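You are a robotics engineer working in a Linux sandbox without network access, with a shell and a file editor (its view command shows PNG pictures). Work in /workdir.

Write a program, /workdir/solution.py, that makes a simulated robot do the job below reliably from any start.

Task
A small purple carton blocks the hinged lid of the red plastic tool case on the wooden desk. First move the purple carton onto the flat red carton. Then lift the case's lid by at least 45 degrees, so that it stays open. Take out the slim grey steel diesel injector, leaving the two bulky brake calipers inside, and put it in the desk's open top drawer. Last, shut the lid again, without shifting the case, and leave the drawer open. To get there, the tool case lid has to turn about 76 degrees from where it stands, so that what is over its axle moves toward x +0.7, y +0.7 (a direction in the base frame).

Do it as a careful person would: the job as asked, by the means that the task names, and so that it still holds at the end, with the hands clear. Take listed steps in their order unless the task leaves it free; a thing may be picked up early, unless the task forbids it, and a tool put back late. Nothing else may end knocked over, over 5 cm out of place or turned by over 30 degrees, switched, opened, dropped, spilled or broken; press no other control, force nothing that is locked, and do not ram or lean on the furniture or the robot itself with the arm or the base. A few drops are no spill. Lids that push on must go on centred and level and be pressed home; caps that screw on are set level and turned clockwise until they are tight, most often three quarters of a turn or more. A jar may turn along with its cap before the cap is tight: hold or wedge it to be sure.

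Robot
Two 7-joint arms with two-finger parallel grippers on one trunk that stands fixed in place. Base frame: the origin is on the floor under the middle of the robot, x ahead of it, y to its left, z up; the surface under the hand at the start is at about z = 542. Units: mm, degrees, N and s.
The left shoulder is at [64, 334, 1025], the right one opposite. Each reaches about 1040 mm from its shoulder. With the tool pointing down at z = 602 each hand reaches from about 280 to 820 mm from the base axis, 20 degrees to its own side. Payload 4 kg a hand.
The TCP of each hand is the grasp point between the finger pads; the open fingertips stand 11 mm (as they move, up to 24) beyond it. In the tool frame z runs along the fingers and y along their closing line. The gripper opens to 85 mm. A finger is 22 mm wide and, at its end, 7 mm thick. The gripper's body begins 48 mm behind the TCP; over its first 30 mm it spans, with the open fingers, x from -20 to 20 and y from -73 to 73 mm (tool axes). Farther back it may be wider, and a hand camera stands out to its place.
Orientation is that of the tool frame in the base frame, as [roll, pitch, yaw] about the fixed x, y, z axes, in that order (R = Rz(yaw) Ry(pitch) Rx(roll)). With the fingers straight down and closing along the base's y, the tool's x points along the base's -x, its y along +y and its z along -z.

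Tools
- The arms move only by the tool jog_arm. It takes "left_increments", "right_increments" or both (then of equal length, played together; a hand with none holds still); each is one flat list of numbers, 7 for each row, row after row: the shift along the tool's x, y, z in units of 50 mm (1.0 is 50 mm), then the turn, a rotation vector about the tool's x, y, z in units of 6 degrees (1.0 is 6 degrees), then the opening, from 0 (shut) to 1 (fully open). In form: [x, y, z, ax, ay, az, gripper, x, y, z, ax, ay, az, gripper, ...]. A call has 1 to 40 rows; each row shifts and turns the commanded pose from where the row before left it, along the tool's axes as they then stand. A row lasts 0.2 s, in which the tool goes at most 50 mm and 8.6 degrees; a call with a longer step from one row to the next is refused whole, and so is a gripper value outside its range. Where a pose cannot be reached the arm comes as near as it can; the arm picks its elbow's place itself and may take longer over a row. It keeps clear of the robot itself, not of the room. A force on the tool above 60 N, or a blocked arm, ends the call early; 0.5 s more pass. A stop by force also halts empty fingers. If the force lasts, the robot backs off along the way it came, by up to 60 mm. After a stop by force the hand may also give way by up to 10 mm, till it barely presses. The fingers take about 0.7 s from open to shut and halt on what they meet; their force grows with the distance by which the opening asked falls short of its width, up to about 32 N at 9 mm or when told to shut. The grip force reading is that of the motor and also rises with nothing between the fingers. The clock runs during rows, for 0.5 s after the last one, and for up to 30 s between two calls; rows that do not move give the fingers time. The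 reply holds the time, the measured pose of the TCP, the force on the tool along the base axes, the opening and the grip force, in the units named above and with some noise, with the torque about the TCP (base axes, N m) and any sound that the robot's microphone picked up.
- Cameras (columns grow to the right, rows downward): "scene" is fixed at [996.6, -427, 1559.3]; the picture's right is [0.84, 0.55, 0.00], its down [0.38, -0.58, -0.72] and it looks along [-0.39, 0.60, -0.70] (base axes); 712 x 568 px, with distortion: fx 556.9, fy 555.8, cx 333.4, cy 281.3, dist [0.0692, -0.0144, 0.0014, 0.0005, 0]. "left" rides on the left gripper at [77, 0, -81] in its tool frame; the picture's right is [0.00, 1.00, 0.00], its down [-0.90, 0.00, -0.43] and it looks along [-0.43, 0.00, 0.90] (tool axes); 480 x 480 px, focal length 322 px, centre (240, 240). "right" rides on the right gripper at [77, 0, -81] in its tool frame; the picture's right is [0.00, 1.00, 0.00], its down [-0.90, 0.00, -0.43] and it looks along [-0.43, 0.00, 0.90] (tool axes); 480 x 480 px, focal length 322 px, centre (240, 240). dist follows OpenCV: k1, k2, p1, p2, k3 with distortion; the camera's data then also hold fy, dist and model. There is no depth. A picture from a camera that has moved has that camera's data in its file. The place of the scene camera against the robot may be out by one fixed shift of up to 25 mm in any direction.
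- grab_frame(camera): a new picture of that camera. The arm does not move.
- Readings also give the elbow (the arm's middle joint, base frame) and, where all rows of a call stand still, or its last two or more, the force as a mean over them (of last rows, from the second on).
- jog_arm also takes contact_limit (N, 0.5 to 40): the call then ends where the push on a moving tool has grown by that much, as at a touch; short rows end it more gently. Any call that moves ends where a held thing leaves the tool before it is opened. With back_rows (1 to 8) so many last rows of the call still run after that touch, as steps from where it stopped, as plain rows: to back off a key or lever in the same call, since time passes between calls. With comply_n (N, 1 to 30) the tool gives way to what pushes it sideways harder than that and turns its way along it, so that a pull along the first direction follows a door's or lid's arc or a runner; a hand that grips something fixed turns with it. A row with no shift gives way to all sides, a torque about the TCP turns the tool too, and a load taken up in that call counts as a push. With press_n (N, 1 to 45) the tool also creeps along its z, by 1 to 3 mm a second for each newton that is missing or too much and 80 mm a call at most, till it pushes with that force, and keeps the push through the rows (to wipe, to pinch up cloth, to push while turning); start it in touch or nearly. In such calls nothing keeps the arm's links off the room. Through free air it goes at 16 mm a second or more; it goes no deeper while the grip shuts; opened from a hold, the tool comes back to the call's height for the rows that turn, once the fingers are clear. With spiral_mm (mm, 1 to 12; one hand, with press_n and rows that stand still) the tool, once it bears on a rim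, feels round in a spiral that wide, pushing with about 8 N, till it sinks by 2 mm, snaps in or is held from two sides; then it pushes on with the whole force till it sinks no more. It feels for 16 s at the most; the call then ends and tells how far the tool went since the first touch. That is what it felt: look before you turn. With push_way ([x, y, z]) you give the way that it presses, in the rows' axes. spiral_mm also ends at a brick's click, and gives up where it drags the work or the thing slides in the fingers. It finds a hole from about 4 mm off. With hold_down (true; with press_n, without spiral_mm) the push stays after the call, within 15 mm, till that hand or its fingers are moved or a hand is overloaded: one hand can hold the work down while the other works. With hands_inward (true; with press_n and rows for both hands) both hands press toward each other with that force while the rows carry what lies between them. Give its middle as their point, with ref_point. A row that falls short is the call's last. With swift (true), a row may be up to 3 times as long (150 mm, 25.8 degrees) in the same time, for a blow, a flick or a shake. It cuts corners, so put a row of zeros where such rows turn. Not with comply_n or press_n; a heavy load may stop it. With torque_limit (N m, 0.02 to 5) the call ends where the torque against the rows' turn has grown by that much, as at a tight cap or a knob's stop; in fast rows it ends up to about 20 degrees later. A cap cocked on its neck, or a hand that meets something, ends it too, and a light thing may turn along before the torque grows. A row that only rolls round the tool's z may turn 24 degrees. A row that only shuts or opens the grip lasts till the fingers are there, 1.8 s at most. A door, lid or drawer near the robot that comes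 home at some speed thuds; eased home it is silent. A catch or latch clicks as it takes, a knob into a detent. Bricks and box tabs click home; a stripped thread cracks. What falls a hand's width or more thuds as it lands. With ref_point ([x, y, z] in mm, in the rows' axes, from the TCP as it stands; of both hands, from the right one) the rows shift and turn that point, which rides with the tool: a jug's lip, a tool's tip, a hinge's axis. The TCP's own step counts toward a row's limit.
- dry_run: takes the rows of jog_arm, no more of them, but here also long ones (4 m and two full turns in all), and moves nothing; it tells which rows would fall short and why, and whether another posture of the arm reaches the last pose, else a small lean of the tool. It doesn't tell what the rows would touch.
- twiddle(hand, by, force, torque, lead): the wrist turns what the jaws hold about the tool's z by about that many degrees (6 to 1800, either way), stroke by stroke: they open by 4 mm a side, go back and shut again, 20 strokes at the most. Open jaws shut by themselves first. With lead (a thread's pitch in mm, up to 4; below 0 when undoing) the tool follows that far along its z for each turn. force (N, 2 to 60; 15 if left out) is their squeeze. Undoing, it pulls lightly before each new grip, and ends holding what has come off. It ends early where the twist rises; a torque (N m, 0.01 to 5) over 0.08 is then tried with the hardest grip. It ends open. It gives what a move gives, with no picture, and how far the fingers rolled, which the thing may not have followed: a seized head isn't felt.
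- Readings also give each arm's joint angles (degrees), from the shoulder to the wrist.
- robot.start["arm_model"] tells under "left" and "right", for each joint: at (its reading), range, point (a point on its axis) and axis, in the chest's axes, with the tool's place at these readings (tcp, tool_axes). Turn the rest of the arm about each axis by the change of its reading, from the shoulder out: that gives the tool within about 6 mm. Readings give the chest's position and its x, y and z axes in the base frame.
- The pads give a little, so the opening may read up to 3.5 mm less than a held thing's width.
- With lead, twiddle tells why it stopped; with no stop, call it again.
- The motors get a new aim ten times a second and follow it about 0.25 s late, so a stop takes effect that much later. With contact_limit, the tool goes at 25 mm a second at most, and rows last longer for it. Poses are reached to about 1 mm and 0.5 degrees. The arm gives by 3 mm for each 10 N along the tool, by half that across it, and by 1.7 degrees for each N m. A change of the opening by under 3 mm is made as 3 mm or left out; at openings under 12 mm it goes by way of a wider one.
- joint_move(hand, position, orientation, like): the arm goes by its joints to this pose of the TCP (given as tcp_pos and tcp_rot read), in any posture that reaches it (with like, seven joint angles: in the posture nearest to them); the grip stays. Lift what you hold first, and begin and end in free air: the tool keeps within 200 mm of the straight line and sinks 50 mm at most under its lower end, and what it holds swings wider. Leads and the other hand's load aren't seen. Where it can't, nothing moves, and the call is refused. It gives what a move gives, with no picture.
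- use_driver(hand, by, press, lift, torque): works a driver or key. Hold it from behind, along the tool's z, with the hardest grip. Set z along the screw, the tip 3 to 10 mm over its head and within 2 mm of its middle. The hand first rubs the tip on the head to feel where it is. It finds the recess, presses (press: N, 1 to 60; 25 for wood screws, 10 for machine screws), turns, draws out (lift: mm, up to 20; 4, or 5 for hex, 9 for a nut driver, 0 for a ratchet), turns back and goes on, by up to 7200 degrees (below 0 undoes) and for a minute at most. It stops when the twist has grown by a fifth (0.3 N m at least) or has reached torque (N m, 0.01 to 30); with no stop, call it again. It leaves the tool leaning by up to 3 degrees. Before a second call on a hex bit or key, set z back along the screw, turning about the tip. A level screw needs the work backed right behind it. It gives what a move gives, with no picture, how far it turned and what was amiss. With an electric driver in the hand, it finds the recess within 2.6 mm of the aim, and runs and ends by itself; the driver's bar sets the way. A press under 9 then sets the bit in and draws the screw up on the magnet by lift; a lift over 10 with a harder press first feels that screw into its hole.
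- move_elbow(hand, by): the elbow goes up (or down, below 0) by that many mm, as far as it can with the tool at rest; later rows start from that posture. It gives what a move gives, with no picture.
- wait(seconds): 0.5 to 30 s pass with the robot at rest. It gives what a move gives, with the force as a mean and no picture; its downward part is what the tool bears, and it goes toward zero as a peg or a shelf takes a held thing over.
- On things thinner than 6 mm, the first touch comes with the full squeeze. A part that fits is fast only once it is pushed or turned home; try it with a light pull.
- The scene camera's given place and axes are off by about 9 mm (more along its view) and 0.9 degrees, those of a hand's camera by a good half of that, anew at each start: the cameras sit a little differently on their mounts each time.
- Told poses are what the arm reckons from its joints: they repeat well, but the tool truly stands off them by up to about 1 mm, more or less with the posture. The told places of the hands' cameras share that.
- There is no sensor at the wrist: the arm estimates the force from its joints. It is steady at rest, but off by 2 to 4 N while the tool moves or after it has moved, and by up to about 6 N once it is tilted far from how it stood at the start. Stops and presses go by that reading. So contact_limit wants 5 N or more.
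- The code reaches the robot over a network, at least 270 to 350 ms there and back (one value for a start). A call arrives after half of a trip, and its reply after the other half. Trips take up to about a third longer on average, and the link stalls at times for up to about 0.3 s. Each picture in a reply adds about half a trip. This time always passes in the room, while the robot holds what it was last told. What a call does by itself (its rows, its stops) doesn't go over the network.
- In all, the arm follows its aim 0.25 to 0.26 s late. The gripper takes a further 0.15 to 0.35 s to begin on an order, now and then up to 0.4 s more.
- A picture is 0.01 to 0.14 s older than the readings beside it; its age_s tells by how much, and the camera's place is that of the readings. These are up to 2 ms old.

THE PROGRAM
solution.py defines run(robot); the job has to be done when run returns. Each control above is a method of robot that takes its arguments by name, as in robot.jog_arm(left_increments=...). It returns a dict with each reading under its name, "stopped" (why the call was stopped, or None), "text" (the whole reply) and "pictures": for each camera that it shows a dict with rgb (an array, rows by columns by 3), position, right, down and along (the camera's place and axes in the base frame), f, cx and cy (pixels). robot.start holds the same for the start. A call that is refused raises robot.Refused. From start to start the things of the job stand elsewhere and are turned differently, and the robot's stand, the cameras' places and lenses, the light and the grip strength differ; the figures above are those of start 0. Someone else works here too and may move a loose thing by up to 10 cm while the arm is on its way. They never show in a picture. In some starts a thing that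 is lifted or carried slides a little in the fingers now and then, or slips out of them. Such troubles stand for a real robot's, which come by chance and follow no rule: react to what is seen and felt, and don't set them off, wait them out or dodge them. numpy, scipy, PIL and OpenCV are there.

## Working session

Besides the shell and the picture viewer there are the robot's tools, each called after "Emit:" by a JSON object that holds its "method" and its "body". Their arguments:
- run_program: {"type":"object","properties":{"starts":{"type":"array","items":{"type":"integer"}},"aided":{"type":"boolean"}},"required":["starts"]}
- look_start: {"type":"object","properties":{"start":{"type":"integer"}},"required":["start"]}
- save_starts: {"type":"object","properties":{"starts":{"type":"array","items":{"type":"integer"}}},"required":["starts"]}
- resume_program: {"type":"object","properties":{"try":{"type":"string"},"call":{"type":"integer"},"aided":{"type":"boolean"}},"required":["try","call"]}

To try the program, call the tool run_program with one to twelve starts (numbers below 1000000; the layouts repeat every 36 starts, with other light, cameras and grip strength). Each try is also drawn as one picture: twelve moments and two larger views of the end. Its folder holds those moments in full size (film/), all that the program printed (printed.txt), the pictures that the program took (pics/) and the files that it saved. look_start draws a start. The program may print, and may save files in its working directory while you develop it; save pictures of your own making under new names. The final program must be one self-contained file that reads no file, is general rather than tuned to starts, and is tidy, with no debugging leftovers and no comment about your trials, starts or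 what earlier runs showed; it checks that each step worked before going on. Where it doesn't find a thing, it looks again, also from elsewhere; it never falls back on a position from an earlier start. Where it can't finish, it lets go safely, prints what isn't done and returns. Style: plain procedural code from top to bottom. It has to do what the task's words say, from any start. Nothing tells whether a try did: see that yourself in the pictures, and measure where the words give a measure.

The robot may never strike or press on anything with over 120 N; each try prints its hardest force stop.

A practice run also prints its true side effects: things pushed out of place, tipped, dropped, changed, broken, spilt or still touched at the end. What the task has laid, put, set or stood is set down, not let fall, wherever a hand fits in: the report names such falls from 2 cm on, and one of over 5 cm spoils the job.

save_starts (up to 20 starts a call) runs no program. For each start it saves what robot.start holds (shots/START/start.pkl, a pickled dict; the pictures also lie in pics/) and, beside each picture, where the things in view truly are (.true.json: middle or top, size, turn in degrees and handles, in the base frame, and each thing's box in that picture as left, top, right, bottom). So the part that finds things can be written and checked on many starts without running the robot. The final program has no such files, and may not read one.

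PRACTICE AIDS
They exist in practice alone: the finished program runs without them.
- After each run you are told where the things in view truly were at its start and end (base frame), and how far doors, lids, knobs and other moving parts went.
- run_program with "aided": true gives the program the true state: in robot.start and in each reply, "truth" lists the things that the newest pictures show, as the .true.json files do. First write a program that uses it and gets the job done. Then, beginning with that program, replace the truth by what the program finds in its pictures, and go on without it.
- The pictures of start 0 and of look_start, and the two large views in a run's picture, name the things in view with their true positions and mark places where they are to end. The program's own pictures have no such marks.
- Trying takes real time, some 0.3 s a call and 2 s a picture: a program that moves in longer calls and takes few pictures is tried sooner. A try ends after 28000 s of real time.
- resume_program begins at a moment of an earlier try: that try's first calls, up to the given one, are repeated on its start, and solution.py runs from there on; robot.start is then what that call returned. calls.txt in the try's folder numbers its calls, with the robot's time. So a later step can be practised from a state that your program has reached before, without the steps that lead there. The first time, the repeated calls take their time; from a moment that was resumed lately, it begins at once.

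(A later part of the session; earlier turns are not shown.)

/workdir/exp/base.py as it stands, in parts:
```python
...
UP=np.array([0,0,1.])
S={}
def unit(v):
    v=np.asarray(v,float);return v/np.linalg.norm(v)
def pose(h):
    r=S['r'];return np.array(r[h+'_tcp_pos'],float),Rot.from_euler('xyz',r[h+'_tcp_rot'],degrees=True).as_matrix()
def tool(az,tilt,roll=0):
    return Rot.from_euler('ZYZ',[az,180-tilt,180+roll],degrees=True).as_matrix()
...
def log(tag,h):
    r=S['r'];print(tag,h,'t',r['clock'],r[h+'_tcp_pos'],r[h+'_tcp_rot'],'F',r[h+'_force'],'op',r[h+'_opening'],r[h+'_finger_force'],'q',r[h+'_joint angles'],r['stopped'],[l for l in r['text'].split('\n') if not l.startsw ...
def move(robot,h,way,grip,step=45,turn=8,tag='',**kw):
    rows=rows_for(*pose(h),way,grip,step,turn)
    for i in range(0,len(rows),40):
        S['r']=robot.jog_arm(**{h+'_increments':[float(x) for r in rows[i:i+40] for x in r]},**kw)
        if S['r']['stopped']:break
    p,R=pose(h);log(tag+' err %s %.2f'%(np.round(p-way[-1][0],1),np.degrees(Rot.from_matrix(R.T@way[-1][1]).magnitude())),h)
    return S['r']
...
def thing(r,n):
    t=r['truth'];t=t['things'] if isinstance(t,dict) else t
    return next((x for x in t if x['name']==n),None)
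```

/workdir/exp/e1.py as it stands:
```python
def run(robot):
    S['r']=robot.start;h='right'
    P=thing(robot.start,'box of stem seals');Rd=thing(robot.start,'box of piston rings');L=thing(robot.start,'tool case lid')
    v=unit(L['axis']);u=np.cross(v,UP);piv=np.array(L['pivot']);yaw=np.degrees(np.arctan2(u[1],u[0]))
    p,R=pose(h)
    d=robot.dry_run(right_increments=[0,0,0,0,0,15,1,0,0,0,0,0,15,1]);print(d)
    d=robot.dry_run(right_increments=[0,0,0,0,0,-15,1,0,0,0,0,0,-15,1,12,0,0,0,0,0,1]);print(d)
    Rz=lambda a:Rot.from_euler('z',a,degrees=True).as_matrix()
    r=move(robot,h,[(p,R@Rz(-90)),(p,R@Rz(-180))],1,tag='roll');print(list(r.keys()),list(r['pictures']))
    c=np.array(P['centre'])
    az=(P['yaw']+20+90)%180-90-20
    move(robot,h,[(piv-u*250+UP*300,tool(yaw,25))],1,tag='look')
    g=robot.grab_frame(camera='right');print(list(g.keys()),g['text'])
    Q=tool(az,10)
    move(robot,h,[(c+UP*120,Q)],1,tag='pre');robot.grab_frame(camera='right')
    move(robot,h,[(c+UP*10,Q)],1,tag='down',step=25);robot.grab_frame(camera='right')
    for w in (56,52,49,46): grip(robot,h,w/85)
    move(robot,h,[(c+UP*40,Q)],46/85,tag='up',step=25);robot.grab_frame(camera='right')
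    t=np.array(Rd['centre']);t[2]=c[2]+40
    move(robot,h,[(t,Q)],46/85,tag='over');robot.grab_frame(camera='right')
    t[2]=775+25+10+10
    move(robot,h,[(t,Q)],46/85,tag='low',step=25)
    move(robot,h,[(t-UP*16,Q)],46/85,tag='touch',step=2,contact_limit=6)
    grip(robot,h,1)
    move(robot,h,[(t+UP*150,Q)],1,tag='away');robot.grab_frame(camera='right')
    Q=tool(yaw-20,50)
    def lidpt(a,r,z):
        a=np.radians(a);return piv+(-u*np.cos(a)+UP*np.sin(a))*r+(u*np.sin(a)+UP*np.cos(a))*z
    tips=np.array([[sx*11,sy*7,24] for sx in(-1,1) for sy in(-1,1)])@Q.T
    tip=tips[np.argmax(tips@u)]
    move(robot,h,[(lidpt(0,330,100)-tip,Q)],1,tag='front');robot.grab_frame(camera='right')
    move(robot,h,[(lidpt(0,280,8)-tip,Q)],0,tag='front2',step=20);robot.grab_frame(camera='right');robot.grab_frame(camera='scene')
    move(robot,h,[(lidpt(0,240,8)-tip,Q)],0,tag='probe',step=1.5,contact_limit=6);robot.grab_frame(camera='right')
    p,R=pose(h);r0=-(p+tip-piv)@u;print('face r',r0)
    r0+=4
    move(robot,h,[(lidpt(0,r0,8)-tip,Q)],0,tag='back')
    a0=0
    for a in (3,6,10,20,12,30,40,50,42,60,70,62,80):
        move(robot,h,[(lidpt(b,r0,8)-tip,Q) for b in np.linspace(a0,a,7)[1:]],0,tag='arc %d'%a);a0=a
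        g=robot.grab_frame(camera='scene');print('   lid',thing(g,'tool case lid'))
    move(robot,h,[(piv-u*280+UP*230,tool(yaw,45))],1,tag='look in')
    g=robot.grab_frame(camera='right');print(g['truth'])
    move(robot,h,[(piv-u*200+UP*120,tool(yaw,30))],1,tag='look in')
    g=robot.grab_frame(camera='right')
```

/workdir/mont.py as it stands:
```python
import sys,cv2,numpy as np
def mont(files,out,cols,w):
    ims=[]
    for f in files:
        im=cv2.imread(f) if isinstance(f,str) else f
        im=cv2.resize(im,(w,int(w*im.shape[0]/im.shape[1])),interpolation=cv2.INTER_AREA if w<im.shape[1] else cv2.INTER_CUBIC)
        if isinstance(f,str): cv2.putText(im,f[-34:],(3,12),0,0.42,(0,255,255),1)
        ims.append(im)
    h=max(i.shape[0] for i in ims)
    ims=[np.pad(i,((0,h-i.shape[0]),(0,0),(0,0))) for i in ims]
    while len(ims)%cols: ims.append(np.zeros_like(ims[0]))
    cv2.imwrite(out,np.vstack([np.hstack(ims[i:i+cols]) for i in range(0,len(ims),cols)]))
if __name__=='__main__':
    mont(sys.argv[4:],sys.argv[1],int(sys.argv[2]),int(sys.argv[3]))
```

```bash
cd /workdir; cut -c1-420 runs/003_start2/printed.txt | grep -v "^   lid" | head -32; ls runs/003_start2 runs/003_start2/pics | head -40; head -8 runs/003_start2/calls.txt | cut -c1-200
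```

```text
{'stopped': None, 'text': 'right hand would fall short: row 1, 2 (row 1: joint 6, 7 at its end (1 is at the shoulder); short by 2.0 mm and 10.0 degrees; another posture of the arm reaches the last pose)', 'right hand would fall short': 'row 1, 2 (row 1: joint 6, 7 at its end (1 is at the shoulder); short by 2.0 mm and 10.0 degrees; another posture of the arm reaches the last pose)', 'truth': [{'name': 'box of stem se
{'stopped': None, 'text': 'right hand would fall short: row 3 (row 3: joint 6 at its end (1 is at the shoulder); short by 345.0 mm and 0.0 degrees; no clear posture reaches the last pose from here)', 'right hand would fall short': 'row 3 (row 3: joint 6 at its end (1 is at the shoulder); short by 345.0 mm and 0.0 degrees; no clear posture reaches the last pose from here)', 'truth': [{'name': 'box of stem seals', 'cen
roll err [ 0.2  0.2 -0.1] 0.17 right t 6.2 [352.9, -489.0, 1166.5] [179.9, -0.1, 0.1] F [-0.6, 1.0, -1.6] op 85.2 0.1 q [-13.0, 2.3, 16.7, 82.1, -0.6, 95.5, 29.7] None []
['stopped', 'text', 'clock', 'left_tcp_pos', 'left_tcp_rot', 'left_force', 'left_wrist_torque', 'left_opening', 'left_finger_force', 'left_joint angles', 'left_elbow', 'right_tcp_pos', 'right_tcp_rot', 'right_force', 'right_wrist_torque', 'right_opening', 'right_finger_force', 'right_joint angles', 'right_elbow', "right joints allow a turn about the tool's z of", 'chest position', 'chest axes', 'truth', 'pictures'] [
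look err [-0.9 -0.9  0.1] 0.32 right t 8.5 [635.1, -550.9, 1099.1] [-180.0, -24.7, -0.1] F [1.2, 0.7, 0.4] op 85.2 0.0 q [-18.1, 26.0, 14.2, 68.6, -20.0, 65.3, 34.7] None []
['stopped', 'text', 'taken', 'truth', 'pictures'] taken
pre err [-33.   14.3  21.4] 6.98 right t 12.6 [761.0, -602.7, 1005.4] [-179.3, -13.6, -24.2] F [1.2, 0.9, -0.3] op 85.2 0.0 q [-20.5, 66.2, 38.1, 2.1, -37.7, 98.5, -2.2] None []
down err [-18.3   8.7  65. ] 3.99 right t 15.7 [775.7, -608.3, 939.0] [-179.5, -12.2, -26.8] F [0.2, 1.4, 1.1] op 85.2 0.0 q [-20.0, 71.6, 49.2, 1.9, -48.1, 95.0, -5.1] None []
grip right t 17.9 [775.5, -608.7, 938.7] [-179.5, -12.2, -27.2] F [0.0, 2.1, 1.1] op 55.9 0.0 q [-20.0, 71.5, 49.2, 2.1, -48.0, 94.9, -5.4] None []
grip right t 19.4 [775.5, -608.6, 938.7] [-179.5, -12.2, -27.2] F [-0.1, 2.0, 1.0] op 52.0 0.0 q [-20.0, 71.5, 49.2, 2.1, -48.0, 94.9, -5.4] None []
grip right t 21.1 [775.5, -608.7, 938.7] [-179.5, -12.2, -27.2] F [0.0, 2.2, 1.0] op 49.1 0.1 q [-20.0, 71.5, 49.2, 2.1, -48.0, 94.9, -5.4] None []
grip right t 22.5 [775.5, -608.6, 938.7] [-179.5, -12.2, -27.2] F [0.1, 1.9, 1.1] op 46.1 0.0 q [-20.0, 71.5, 49.2, 2.1, -48.0, 94.9, -5.4] None []
up err [-17.7   8.1  30.7] 3.61 right t 23.8 [776.3, -608.9, 934.7] [-179.5, -12.1, -27.2] F [0.5, 1.2, 1.6] op 46.1 0.2 q [-19.8, 71.8, 49.1, 2.5, -47.9, 94.5, -5.2] None []
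over err [ 1.9  0.  -0.2] 0.45 right t 27.8 [655.9, -229.0, 903.8] [179.9, -10.3, -30.3] F [0.9, 1.5, -0.5] op 46.1 0.1 q [28.4, 43.2, 29.0, 74.2, -15.2, 58.9, -31.1] None []
low err [0.  0.7 0.5] 0.33 right t 30.2 [654.0, -228.3, 820.5] [179.9, -9.7, -29.9] F [1.7, 2.7, 1.0] op 46.1 0.0 q [20.6, 47.6, 13.9, 79.1, -5.1, 47.1, -38.4] None []
touch err [-1.2  0.2 -0.4] 0.44 right t 32.9 [652.8, -228.8, 803.6] [-179.6, -10.1, -29.9] F [1.3, 2.7, 0.7] op 46.1 0.0 q [20.5, 48.5, 13.6, 80.8, -5.4, 43.7, -38.3] None []
grip right t 34.7 [652.9, -228.8, 803.6] [-179.6, -10.1, -29.9] F [1.3, 2.7, 0.9] op 85.2 0.2 q [20.5, 48.5, 13.7, 80.8, -5.4, 43.7, -38.3] None []
away err [ 0.7 -0.1  0.2] 0.41 right t 36.4 [654.7, -229.1, 970.2] [-179.9, -9.9, -30.4] F [0.5, 2.7, -0.6] op 85.2 0.1 q [20.8, 38.3, 15.3, 67.2, -3.4, 67.8, -38.6] None []
front err [0.4 0.4 1.3] 0.37 right t 39.6 [530.1, -547.5, 907.3] [179.8, -50.0, -19.5] F [1.1, 1.5, 0.5] op 85.2 0.0 q [-23.2, 25.6, 7.9, 135.9, 19.1, -32.8, -11.9] None []
front2 err [ 0.2 -0.5 -0.7] 0.33 right t 42.7 [579.9, -548.4, 813.3] [179.8, -49.7, -19.9] F [1.8, 3.0, 1.6] op 0.0 19.8 q [-18.4, 44.4, 9.0, 129.7, 11.0, -44.3, -9.5] None []
probe err [-35.4  -0.9   0.2] 0.36 right t 46.0 [584.3, -548.8, 814.2] [179.7, -49.7, -19.8] F [1.0, 2.9, 1.0] op 0.0 20.1 q [-17.9, 44.3, 9.0, 128.9, 10.5, -43.4, -9.5] stopped in row 6 (right hand): the force on the tool changed by as much as was asked; the commanded pose now lies on the row's line, as far along as the tool got ["stopped in row 6 (right hand): the force on the tool changed by as much as was asked; 
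face r 275.3852970381839
back err [-0.6 -0.2 -0.7] 0.39 right t 47.5 [579.7, -548.1, 813.3] [-179.7, -50.3, -20.4] F [2.5, 2.5, -0.1] op 0.0 19.8 q [-18.5, 44.7, 8.9, 130.0, 10.7, -45.5, -9.6] None []
arc 3 err [ 0.7 -0.   0.5] 0.42 right t 49.6 [581.8, -547.9, 829.1] [179.5, -50.2, -19.8] F [0.8, 1.6, -1.0] op 0.0 20.9 q [-17.8, 42.0, 9.1, 129.7, 10.6, -42.3, -9.4] None []
arc 6 err [-0.6  0.1 -0.1] 0.57 right t 52.2 [582.1, -547.8, 843.1] [-179.6, -49.7, -19.9] F [-0.3, 1.5, 0.5] op 0.0 19.2 q [-19.1, 39.2, 8.2, 129.2, 12.7, -38.9, -10.4] None []
arc 10 err [ 0.2 -0.1  0.2] 0.29 right t 54.8 [586.1, -548.0, 862.6] [-179.7, -50.2, -20.3] F [1.8, 0.9, 0.9] op 0.0 20.3 q [-18.4, 36.4, 8.2, 128.7, 12.0, -35.9, -10.5] None []
arc 20 err [ 0.2  0.8 -0.4] 0.42 right t 57.5 [600.1, -547.1, 908.7] [179.5, -50.2, -19.8] F [0.8, 1.7, 0.5] op 0.0 19.7 q [-17.4, 29.6, 7.6, 124.9, 12.3, -25.1, -11.3] None []
arc 12 err [ 0.1 -0.6 -0. ] 0.34 right t 60.2 [588.2, -548.5, 871.9] [-179.6, -49.8, -20.4] F [0.5, 2.2, 0.9] op 0.0 20.0 q [-18.9, 34.6, 7.5, 127.7, 12.5, -32.7, -10.8] None []
arc 30 err [0.1 1.2 0.6] 0.33 right t 62.8 [621.8, -546.7, 953.2] [179.9, -49.7, -19.8] F [1.4, 2.5, -1.3] op 0.0 20.5 q [-18.9, 25.1, 4.2, 118.3, 14.3, -13.5, -13.4] None []
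arc 40 err [ 0.2 -0.2 -0.9] 0.33 right t 65.4 [651.0, -548.1, 990.8] [179.7, -50.2, -19.6] F [2.4, 2.9, 0.4] op 0.0 20.2 q [-19.1, 23.6, 2.0, 111.1, 14.5, -5.0, -14.2] None []
arc 50 err [-0.7 -0.3  0.1] 0.39 right t 68.0 [685.5, -548.2, 1025.3] [179.7, -50.1, -20.1] F [1.5, 3.0, 0.2] op 0.0 20.2 q [-17.9, 24.0, 1.1, 102.2, 13.7, 3.9, -14.7] None []
arc 42 err [-0.  -0.   0.5] 0.46 right t 70.6 [657.4, -547.9, 999.4] [-179.4, -49.8, -20.3] F [1.7, 1.4, 0.5] op 0.0 20.3 q [-21.0, 23.4, -0.7, 109.0, 13.9, -2.3, -13.6] None []
runs/003_start2:
calls.txt
film
film.png
pics
printed.txt
solution.py

runs/003_start2/pics:
000_left.json
000_left.png
000_right.json
000_right.png
000_scene.json
000_scene.png
006_right.json
006_right.png
009_right.json
009_right.png
011_right.json
011_right.png
019_right.json
019_right.png
021_right.json
021_right.png
028_right.json
028_right.png
030_right.json
030_right.png
033_right.json
033_right.png
034_scene.json
034_scene.png
036_right.json
036_right.png
040_scene.json
040_scene.png
042_scene.json
042_scene.png
044_scene.json
1 0.2 s dry_run
2 0.6 s dry_run
3 6.2 s jog_arm
4 8.5 s jog_arm
5 8.8 s grab_frame
6 12.6 s jog_arm
7 13.0 s grab_frame
8 15.7 s jog_arm
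```

View /workdir/runs/003_start2/film.png

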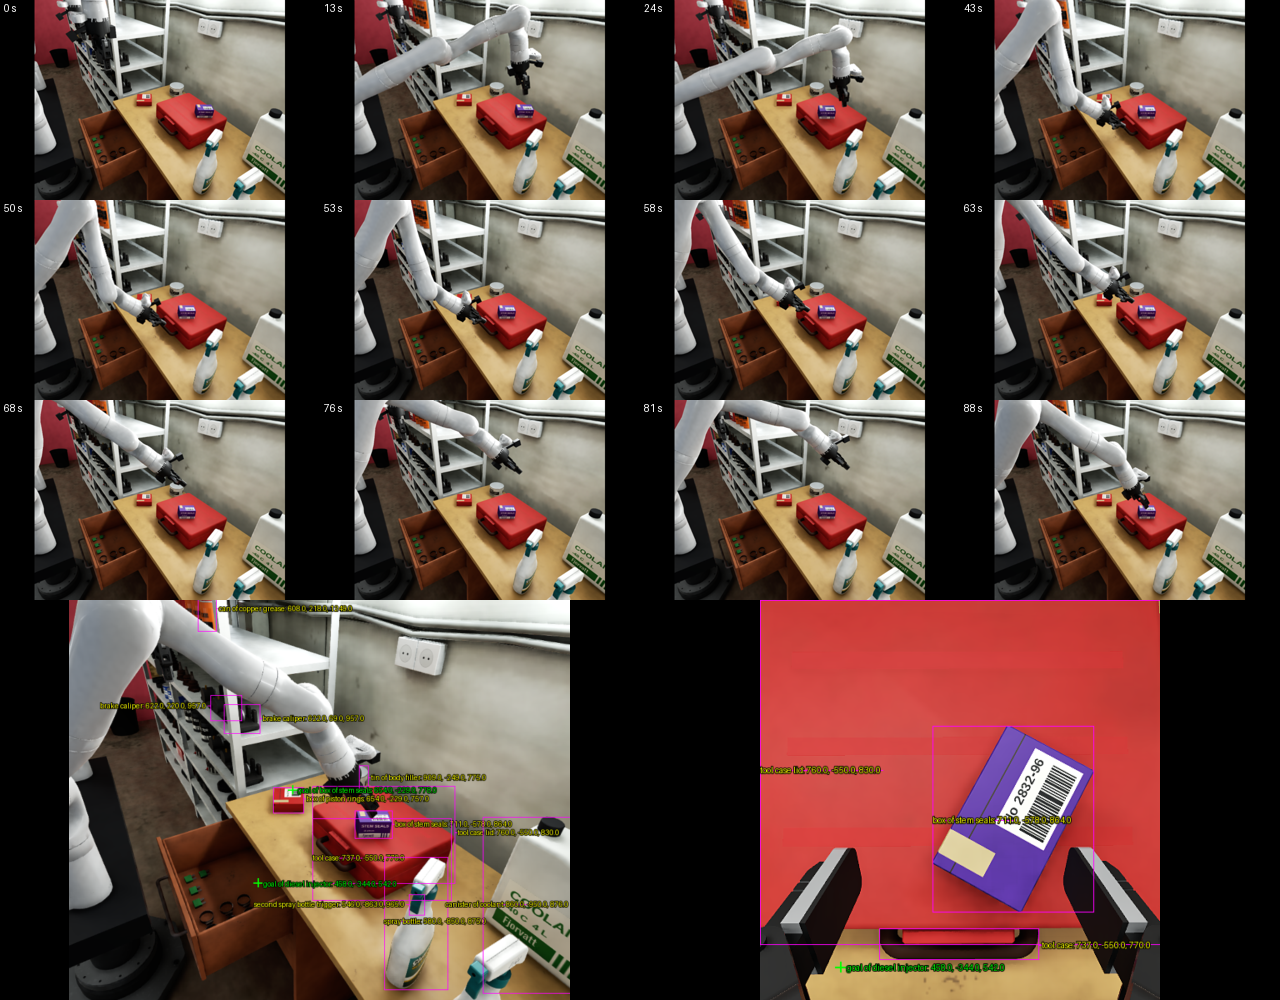

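```bash
cd /workdir; python3 - <<'E'
s=open('exp/e1.py').read()
import re
s=s.replace("    d=robot.dry_run(right_increments=[0,0,0,0,0,15,1,0,0,0,0,0,15,1]);print(d)\n","").replace("    d=robot.dry_run(right_increments=[0,0,0,0,0,-15,1,0,0,0,0,0,-15,1,12,0,0,0,0,0,1]);print(d)\n","")
s=s.replace("""    Q=tool(az,10)
    move(robot,h,[(c+UP*120,Q)],1,tag='pre');robot.grab_frame(camera='right')
""","""    Q=tool(az,30)
    for k in range(3):
        move(robot,h,[(c+UP*(120-25*k),Q)],1,tag='pre');c=np.array(thing(robot.grab_frame(camera='right'),'box of stem seals')['centre']);print(c)
""").replace(";print(list(r.keys()),list(r['pictures']))","").replace(";print(list(g.keys()),g['text'])","")
s=s.replace("step=1.5,contact_limit=6","step=1.5,contact_limit=8").replace("print('   lid',thing(g,'tool case lid'))","print('   lid',thing(g,'tool case lid')['now'],thing(g,'tool case lid')['pivot'])").replace("print(g['truth'])","print([t for t in g['truth'] if 'inj' in t['name'] or 'cali' in t['name']])")
open('exp/e1.py','w').write(s)
s=open('exp/base.py').read()
s=s.replace("r['stopped'],[l for","[l[:200] for")
open('exp/base.py','w').write(s)
E
cat exp/base.py exp/e1.py > solution.py; grep -m1 "^\['stopped', 'text', 'clock'" runs/003_start2/printed.txt | tail -c 60; python3 mont.py /tmp/m1.png 3 480 runs/003_start2/pics/03[036]_right.png
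```

```text
f", 'chest position', 'chest axes', 'truth', 'pictures'] []
```

View /tmp/m1.png

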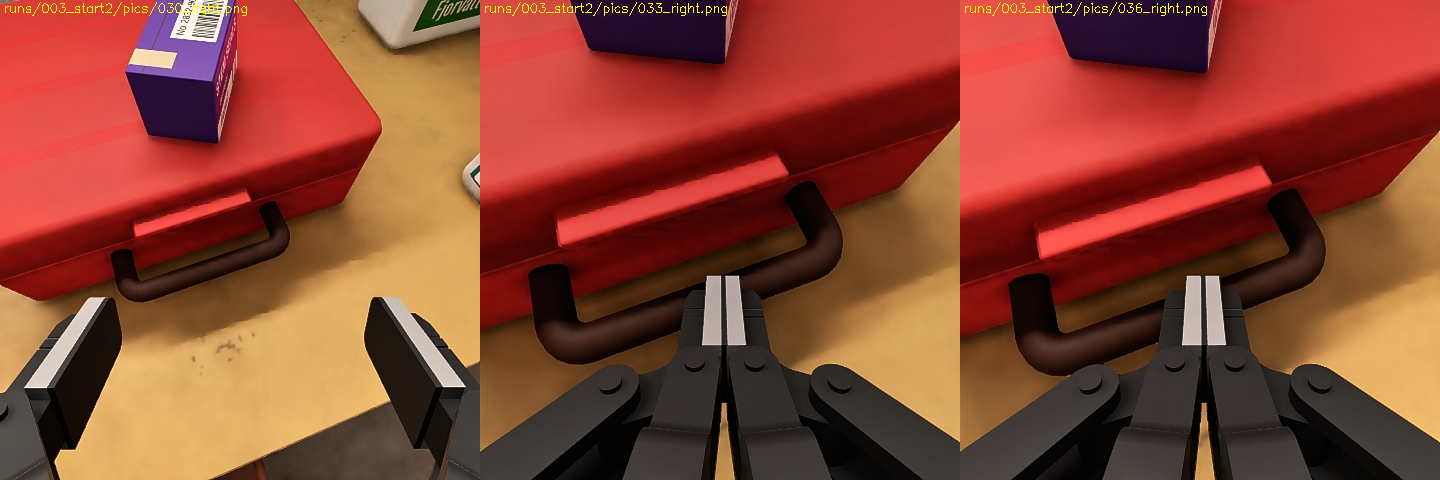

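Emit:
{"method": "run_program", "body": {"starts": [2], "aided": true}}

```text
start 2: the program ran to its end; ended at 92 s after 62 calls; force stops 0; side effects: none; picture: runs/004_start2/film.png
truly, at the start (base frame, mm): box of stem seals middle [794.0, -617.0, 864.0], turned -30.0 degrees; box of piston rings middle [654.0, -229.0, 757.0], turned 61.0 degrees; tool case lid middle [760.0, -550.0, 830.0], turned to -0.0 degrees (shut 0.0, open 105.0); wooden desk top drawer top [458.0, -344.0, 542.0], turned -90.0 degrees; brake caliper middle [622.0, 69.0, 957.0], turned -90.0 degrees; can of copper grease middle [608.0, 218.0, 1249.0], turned -89.0 degrees; brake caliper middle [622.0, 220.0, 957.0], turned -89.0 degrees
truly, at the end (base frame, mm): box of stem seals middle [654.0, -230.0, 800.0], turned -30.0 degrees; box of piston rings middle [654.0, -229.0, 757.0], turned 61.0 degrees; tool case lid middle [760.0, -550.0, 830.0], turned to -0.0 degrees (shut 0.0, open 105.0); wooden desk top drawer top [458.0, -344.0, 542.0], turned -90.0 degrees; tool case middle [737.0, -550.0, 770.0], turned -90.0 degrees; spray bottle middle [580.0, -850.0, 875.0], turned 20.0 degrees; second spray bottle trigger middle [546.0, -863.0, 965.0], turned to -0.0 degrees (shut 0.0, open 20.0); brake caliper middle [622.0, 69.0, 957.0], turned -90.0 degrees; can of copper grease middle [608.0, 218.0, 1249.0], turned -89.0 degrees; tin of body filler middle [909.0, -249.0, 775.0], turned -88.0 degrees; canister of coolant middle [860.0, -950.0, 876.0], turned -90.0 degrees; brake caliper middle [622.0, 220.0, 957.0], turned -89.0 degrees
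truly, parts that move: tool case lid turns from 0 (shut) to 105 (open) degrees: -0 at the start, -0 to -0 on the way, -0 at the end; second spray bottle trigger turns from 0 (shut) to 20 (open) degrees: -0 at the start, -0 to -0 on the way, -0 at the end; wooden desk top drawer slides from 0 (shut) to 332 (open) mm: 260 at the start, 260 to 260 on the way, 260 at the end; wooden desk bottom drawer slides from 0 (shut) to 332 (open) mm: 0 at the start, 0 to 0 on the way, 0 at the end
2] 0.42 right t 64.0 [587.5, -548.0, 872.2] [-179.8, -50.2, -20.5] F [0.4, 3.9, 1.9] op 0.0 18.8 q [-54.1, 43.6, -42.4, 126.8, 152.2, 38.8, -135.6] []
   lid -0.0 [886.0, -550.0, 799.0]
arc 30 err [ 0.4 -0.2  0.1] 0.22 right t 66.6 [621.6, -548.1, 953.0] [-179.8, -50.1, -20.0] F [1.9, 1.2, 0.9] op 0.0 19.7 q [-47.7, 30.1, -34.7, 117.6, 138.5, 19.4, -129.2] []
   lid -0.0 [886.0, -550.0, 799.0]
arc 40 err [ 0.2  0.5 -0.2] 0.46 right t 69.2 [650.5, -547.4, 991.9] [179.7, -49.6, -19.9] F [2.4, 0.2, 1.1] op 0.0 19.6 q [-32.2, 24.6, -16.1, 110.0, 119.7, 7.5, -116.4] []
   lid -0.0 [886.0, -550.0, 799.0]
arc 50 err [ 0.2 -0.4 -0.3] 0.14 right t 71.8 [686.0, -548.3, 1025.3] [-179.8, -50.0, -20.1] F [1.3, 1.7, -0.3] op 0.0 19.0 q [-2.8, 24.7, 22.6, 102.5, 113.5, -9.6, -118.8] []
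   lid -0.0 [886.0, -550.0, 799.0]
arc 42 err [ 0.1  0.3 -0.4] 0.14 right t 74.4 [657.1, -547.6, 998.9] [-179.8, -50.0, -20.1] F [1.6, 2.0, 0.4] op 0.0 19.0 q [-34.0, 24.9, -18.7, 108.7, 112.3, 7.8, -108.5] []
   lid -0.0 [886.0, -550.0, 799.0]
arc 60 err [0.3 0.4 0.1] 0.40 right t 77.6 [726.9, -547.5, 1052.6] [179.5, -49.8, -19.5] F [3.3, 1.8, 0.3] op 0.0 19.2 q [9.2, 30.0, 40.2, 92.7, 121.9, -20.2, -133.7] []
   lid -0.0 [886.0, -550.0, 799.0]
arc 70 err [-0.3 -0.8 -0.3] 0.41 right t 80.1 [771.1, -548.7, 1071.5] [-179.9, -50.4, -20.0] F [1.3, 2.3, 0.2] op 0.0 18.9 q [10.7, 35.4, 45.4, 82.5, 124.3, -26.8, -141.6] []
   lid -0.0 [886.0, -550.0, 799.0]
arc 62 err [-0.6  0.4  0.8] 0.21 right t 82.8 [734.7, -547.5, 1057.8] [-179.7, -50.0, -20.3] F [1.2, 1.6, -0.2] op 0.0 19.5 q [9.4, 30.8, 41.1, 90.8, 122.2, -21.6, -135.1] []
   lid -0.0 [886.0, -550.0, 799.0]
arc 80 err [ 0.3 -0.8 -0.3] 0.35 right t 85.4 [819.2, -548.7, 1082.8] [179.5, -49.9, -19.7] F [1.5, 2.6, -1.1] op 0.0 19.5 q [9.8, 42.1, 49.0, 69.4, 128.0, -34.3, -151.7] []
   lid -0.0 [886.0, -550.0, 799.0]
look in err [ 1.   1.4 -0.6] 0.35 right t 88.7 [607.0, -548.6, 1028.4] [-179.7, -45.2, -0.4] F [1.4, 0.7, 0.5] op 85.2 0.0 q [-16.1, 19.1, 23.3, 106.3, 112.9, -34.9, -93.9] []
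[{'name': 'brake caliper', 'centre': [622.0, 69.0, 957.0], 'size': [120.0, 95.0, 74.0], 'yaw': -90.0, 'tilt': 0, 'foot_top_z': [920.0, 994.0]}, {'name': 'brake caliper', 'centre': [622.0, 220.0, 957.0], 'size': [120.0, 95.0, 74.0], 'yaw': -89.0, 'tilt': 0, 'foot_top_z': [920.0, 994.0]}]
look in err [-1.3 -1.3  0.9] 0.14 right t 91.4 [684.7, -551.3, 919.9] [-180.0, -29.9, -0.1] F [0.3, 1.7, -1.3] op 85.2 0.0 q [-7.1, 39.7, 30.7, 86.2, 127.3, -41.6, -117.2] []
```

```bash
cd /workdir; cut -c1-260 runs/004_start2/printed.txt | grep -v "^   lid" | sed -n 3,26p | sed 's/ right t / /; s/ q \[.*\] \[/ [/'
```

```text
pre err [ 0.3 -0.5  0.7] 0.42 10.4 [794.3, -617.5, 984.7] [-179.7, -30.3, -30.0] F [0.4, 1.0, -0.5] op 85.2 0.0 []
[ 794. -617.  864.]
pre err [1.4 0.3 2.9] 0.48 11.9 [795.4, -616.7, 961.9] [179.8, -30.4, -30.1] F [1.5, 1.1, 1.8] op 85.2 0.1 []
[ 794. -617.  864.]
pre err [-0.9 -0.4  0.4] 0.36 13.6 [793.1, -617.4, 934.4] [179.8, -29.9, -29.6] F [2.2, 1.6, 1.4] op 85.2 0.1 []
[ 794. -617.  864.]
down err [-0.4  0.3 -1.4] 0.36 15.6 [793.6, -616.7, 872.6] [-179.7, -29.8, -30.3] F [0.0, 2.3, 0.1] op 85.2 0.1 []
grip 17.9 [793.3, -616.8, 872.1] [-179.7, -29.7, -30.4] F [0.4, 2.3, 0.5] op 56.4 0.1 []
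grip 19.4 [793.3, -616.8, 872.1] [-179.7, -29.7, -30.4] F [0.2, 2.2, 0.4] op 52.0 0.0 []
grip 21.1 [793.3, -616.8, 872.2] [-179.7, -29.7, -30.4] F [0.3, 2.5, 0.5] op 50.0 1.8 []
grip 22.7 [793.3, -616.8, 872.3] [-179.7, -29.7, -30.4] F [0.3, 2.3, 0.7] op 49.6 10.4 []
up err [ 0.1  0.6 -0.7] 0.10 24.1 [794.1, -616.4, 903.3] [179.9, -30.0, -29.9] F [1.3, 2.4, 0.7] op 49.6 10.1 []
over err [-0.2 -1.  -0.5] 0.20 29.5 [653.8, -230.0, 903.5] [179.8, -30.1, -29.9] F [1.4, 2.3, 0.1] op 49.6 10.9 []
low err [ 0.8  1.4 -0.9] 0.22 32.0 [654.8, -227.6, 819.1] [-180.0, -30.1, -29.8] F [1.3, 2.9, 1.4] op 49.6 11.0 []
touch err [-0.8 -0.4  3.6] 0.20 34.9 [653.2, -229.4, 807.6] [-179.9, -29.9, -30.2] F [0.8, 1.7, 1.6] op 49.6 11.1 ["stopped in row 8 (right hand): the force on the tool changed by as much as was asked; the 
grip 37.1 [653.5, -229.7, 807.5] [-179.8, -30.0, -30.2] F [0.7, 1.8, 0.2] op 85.2 0.1 []
away err [0.1 0.5 0.6] 0.26 39.0 [654.1, -228.5, 970.6] [-179.8, -30.0, -30.3] F [1.8, 2.7, 1.3] op 85.2 0.1 []
front err [ 1.3 -0.6  0.7] 0.35 43.3 [531.0, -548.5, 906.7] [-179.8, -49.8, -19.9] F [0.7, 2.3, 3.1] op 85.2 0.0 []
front2 err [-0.1 -0.6 -0.9] 0.28 46.4 [579.6, -548.5, 813.1] [179.8, -49.8, -20.0] F [1.9, 1.5, 0.6] op 0.0 19.1 []
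probe err [-36.   -0.4  -0.1] 0.45 49.8 [583.7, -548.3, 813.9] [179.6, -49.8, -20.0] F [0.1, 1.5, -0.2] op 0.0 20.1 ["stopped in row 7 (right hand): the force on the tool changed by as much as was aske
face r 275.98529703818383
back err [-0.2 -0.4 -0.1] 0.36 51.4 [579.5, -548.3, 813.9] [-179.8, -50.3, -20.0] F [0.0, 2.4, 1.8] op 0.0 19.2 []
arc 3 err [0.4 0.1 0.5] 0.50 53.5 [580.9, -547.8, 829.1] [179.4, -50.2, -19.3] F [0.9, 2.4, 0.7] op 0.0 19.3 []
arc 6 err [ 0.3 -0.2 -0.8] 0.44 56.1 [582.4, -548.1, 842.4] [-179.6, -49.8, -20.6] F [1.6, 1.2, 0.4] op 0.0 19.2 []
```

```bash
cd /workdir; sed -n 24,32p runs/004_start2/calls.txt; cat > exp/e2.py <<'E'
def run(robot):
    h='right';S['r']=robot.wait(seconds=0.5)
    L=thing(robot.grab_frame(camera='scene'),'tool case lid')
    v=unit(L['axis']);u=np.cross(v,UP);piv=np.array(L['pivot']);yaw=np.degrees(np.arctan2(u[1],u[0]))
    Q=tool(yaw,55)
    def lidpt(a,r,z):
        a=np.radians(a);return piv+(-u*np.cos(a)+UP*np.sin(a))*r+(u*np.sin(a)+UP*np.cos(a))*z
    tip=Q@[11,0,24]
    move(robot,h,[(lidpt(0,258,10)-tip-Q[:,2]*30,Q)],0,tag='front2',step=20);robot.grab_frame(camera='right')
    move(robot,h,[(lidpt(0,258,10)-tip+Q[:,2]*20,Q)],0,tag='probe',step=1.5,contact_limit=7);robot.grab_frame(camera='right')
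    p,R=pose(h);r0=-(p+tip-piv)@u;z0=(p+tip-piv)[2];print('face r',r0,z0)
    r0+=3
    move(robot,h,[(lidpt(0,r0,z0)-tip,Q)],0,tag='back')
    a0=0
    for a in (2,4,6,10,20,12,30,40,50,42,60,70,62,80):
        move(robot,h,[(lidpt(b,r0,z0)-tip,Q) for b in np.linspace(a0,a,7)[1:]],0,tag='arc %d'%a);a0=a
        g=robot.grab_frame(camera='right');print('   lid',thing(g,'tool case lid')['now'],thing(g,'tool case lid')['pivot'])
    move(robot,h,[(piv-u*280+UP*230,tool(yaw,45))],1,tag='look in')
    g=robot.grab_frame(camera='right');print([t for t in g['truth'] if 'inj' in t['name'] or 'cali' in t['name']])
    move(robot,h,[(piv-u*200+UP*120,tool(yaw,30))],1,tag='look in')
    g=robot.grab_frame(camera='right');print(' '*3000)
E
cat exp/base.py exp/e2.py > solution.py
```

```text
24 39.3 s grab_frame
25 43.3 s jog_arm
26 43.7 s grab_frame
27 46.4 s jog_arm
28 46.8 s grab_frame
29 47.3 s grab_frame
30 49.8 s jog_arm
31 50.2 s grab_frame
32 51.4 s jog_arm
```

Emit:
{"method": "resume_program", "body": {"try": "004_start2", "call": 27, "aided": true}}

```text
start 2: the program ran to its end; ended at 103 s after 39 calls; force stops 0; side effects: none; picture: runs/005_start2/film.png
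truly, at the start (base frame, mm): box of stem seals middle [794.0, -617.0, 864.0], turned -30.0 degrees; box of piston rings middle [654.0, -229.0, 757.0], turned 61.0 degrees; tool case lid middle [760.0, -550.0, 830.0], turned to -0.0 degrees (shut 0.0, open 105.0); wooden desk top drawer top [458.0, -344.0, 542.0], turned -90.0 degrees; brake caliper middle [622.0, 69.0, 957.0], turned -90.0 degrees; can of copper grease middle [608.0, 218.0, 1249.0], turned -89.0 degrees; brake caliper middle [622.0, 220.0, 957.0], turned -89.0 degrees
truly, at the end (base frame, mm): box of stem seals middle [654.0, -230.0, 800.0], turned -30.0 degrees; box of piston rings middle [654.0, -229.0, 757.0], turned 61.0 degrees; tool case lid middle [896.0, -550.0, 929.0], turned to 80.4 degrees (shut 0.0, open 105.0); diesel injector middle [691.0, -520.0, 785.0], turned 0.0 degrees; wooden desk top drawer top [458.0, -344.0, 542.0], turned -90.0 degrees; tool case middle [737.0, -550.0, 770.0], turned -90.0 degrees; rusty caliper middle [801.0, -622.0, 782.0], turned 0.0 degrees; brake caliper middle [811.0, -482.0, 782.0], turned 0.0 degrees; spray bottle middle [580.0, -850.0, 875.0], turned 20.0 degrees; second spray bottle trigger middle [546.0, -863.0, 965.0], turned to -0.0 degrees (shut 0.0, open 20.0); brake caliper middle [622.0, 69.0, 957.0], turned -90.0 degrees; can of copper grease middle [608.0, 218.0, 1249.0], turned -89.0 degrees; tin of body filler middle [909.0, -249.0, 775.0], turned -88.0 degrees; canister of coolant middle [860.0, -950.0, 876.0], turned -90.0 degrees; brake caliper middle [622.0, 220.0, 957.0], turned -89.0 degrees
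truly, parts that move: tool case lid turns from 0 (shut) to 105 (open) degrees: -0 at the start, -0 to 80.4 on the way, 80.4 at the end; second spray bottle trigger turns from 0 (shut) to 20 (open) degrees: -0 at the start, -0 to -0 on the way, -0 at the end; wooden desk top drawer slides from 0 (shut) to 332 (open) mm: 260 at the start, 260 to 260 on the way, 260 at the end; wooden desk bottom drawer slides from 0 (shut) to 332 (open) mm: 0 at the start, 0 to 0 on the way, 0 at the end
```

```bash
cd /workdir; cut -c1-700 runs/005_start2/printed.txt | sed 's/ right t / /; s/ q \[.*\] \[/ [/; s/err \[[^]]*\]//; s/\[886.0, -550.0, 799.0\]//' | cut -c1-600| awk '/^   lid/{printf "%s",$0;next}{printf "\n%s",$0}'; ls runs/005_start2/pics/*png | tail -3; python3 mont.py /tmp/m1.png 3 560 $(ls runs/005_start2/pics/*right.png | sed -n '2p;7p;11p') $(ls runs/005_start2/pics/*right.png | tail -3)
```

```text
front2  0.41 49.9 [578.0, -550.5, 831.4] [179.3, -55.1, 0.6] F [2.3, 1.7, 0.5] op 0.0 19.3 []
probe  0.31 57.3 [610.4, -549.3, 808.1] [179.6, -55.2, 0.3] F [1.8, -0.2, 2.4] op 0.0 15.1 ["stopped in row 30 (right hand): the force on the tool changed by as much as was asked; the commanded pose now lies on the row's line, as far along as the tool got"]
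face r 249.63101013720268 4.344838014753805
back  0.46 58.9 [607.4, -550.8, 808.5] [-179.2, -55.0, -0.6] F [2.1, 0.4, 0.2] op 0.0 19.1 []
arc 2  0.20 61.0 [607.8, -549.5, 816.6] [-180.0, -54.8, 0.0] F [2.3, 2.1, 0.3] op 0.0 19.6 []   lid -0.0 
arc 4  0.18 63.5 [607.6, -550.8, 824.8] [179.7, -55.0, 0.3] F [-1.0, 0.4, -2.9] op 0.0 14.6 []   lid 2.2 
arc 6  0.35 66.1 [609.7, -549.6, 836.1] [179.5, -55.2, 0.4] F [1.5, 2.6, 0.4] op 0.0 14.8 []   lid 3.8 
arc 10  0.46 68.7 [612.4, -550.4, 851.6] [-179.2, -55.0, -0.6] F [0.9, 2.1, -1.8] op 0.0 19.5 []   lid 7.3 
arc 20  0.26 71.3 [624.2, -549.2, 894.5] [179.6, -55.1, 0.4] F [1.4, 0.1, 1.0] op 0.0 14.4 []   lid 16.8 
arc 12  0.32 73.9 [613.3, -550.4, 860.3] [-179.8, -54.7, -0.2] F [2.4, -0.1, -1.5] op 0.0 15.4 []   lid 9.1 
arc 30  0.18 76.5 [643.5, -550.1, 934.2] [179.7, -55.0, 0.3] F [0.2, 1.5, -2.7] op 0.0 15.8 []   lid 26.3 
arc 40  0.35 79.0 [668.9, -549.8, 969.5] [-179.5, -55.2, -0.4] F [2.9, 0.0, -1.1] op 0.0 18.8 []   lid 35.9 
arc 50  0.37 81.6 [700.2, -550.2, 1002.6] [179.4, -55.1, 0.4] F [-2.8, 1.7, 2.8] op 0.0 15.3 []   lid 46.3 
arc 42  0.26 84.2 [675.4, -550.7, 975.2] [-179.6, -54.9, -0.4] F [-1.2, 1.2, 2.7] op 0.0 15.0 []   lid 37.7 
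arc 60  0.61 86.8 [736.2, -550.4, 1030.8] [179.1, -55.3, 0.6] F [-4.1, 0.8, 8.3] op 0.0 15.2 []   lid 56.8 
arc 70  0.65 90.2 [779.6, -548.3, 1033.2] [-179.2, -54.7, -0.3] F [1.9, 3.0, 2.1] op 0.0 19.4 []   lid 70.9 
arc 62  0.30 93.6 [745.3, -550.0, 1028.8] [-179.5, -55.1, -0.4] F [1.1, 0.6, 0.2] op 0.0 19.2 []   lid 70.9 
arc 80  0.28 96.9 [820.5, -551.3, 1054.6] [179.6, -54.9, 0.2] F [1.8, 0.9, 1.4] op 0.0 19.1 []   lid 80.4 
look in  0.21 100.3 [606.2, -548.6, 1028.8] [-179.8, -45.0, -0.3] F [1.9, 1.5, 0.0] op 85.2 0.0 []
[{'name': 'diesel injector', 'centre': [691.0, -520.0, 785.0], 'size': [29.0, 25.0, 80.0], 'yaw': 0.0, 'tilt': 0, 'foot_top_z': [745.0, 825.0]}, {'name': 'rusty caliper', 'centre': [801.0, -622.0, 782.0], 'size': [120.0, 95.0, 74.0], 'yaw': 0.0, 'tilt': 0, 'foot_top_z': [745.0, 819.0]}, {'name': 'brake caliper', 'centre': [811.0, -482.0, 782.0], 'size': [120.0, 95.0, 74.0], 'yaw': 0.0, 'tilt': 0, 'foot_top_z': [745.0, 819.0]}, {'name': 'brake caliper', 'centre': [622.0, 69.0, 957.0], 'size': [120.0, 95.0, 74.0], 'yaw': -90.0, 'tilt': 0, 'foot_top_z': [920.0, 994.0]}, {'name': 'brake caliper', 
look in  0.20 102.6 [686.4, -550.0, 917.7] [180.0, -30.0, 0.2] F [1.5, 1.4, -0.5] op 85.2 0.0 []
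                                                                                                                                                                                                                                                                                                                                                                                                                                                                                                                                                                                                                        runs/005_start2/pics/078_right.png
runs/005_start2/pics/080_right.png
runs/005_start2/pics/083_right.png
```

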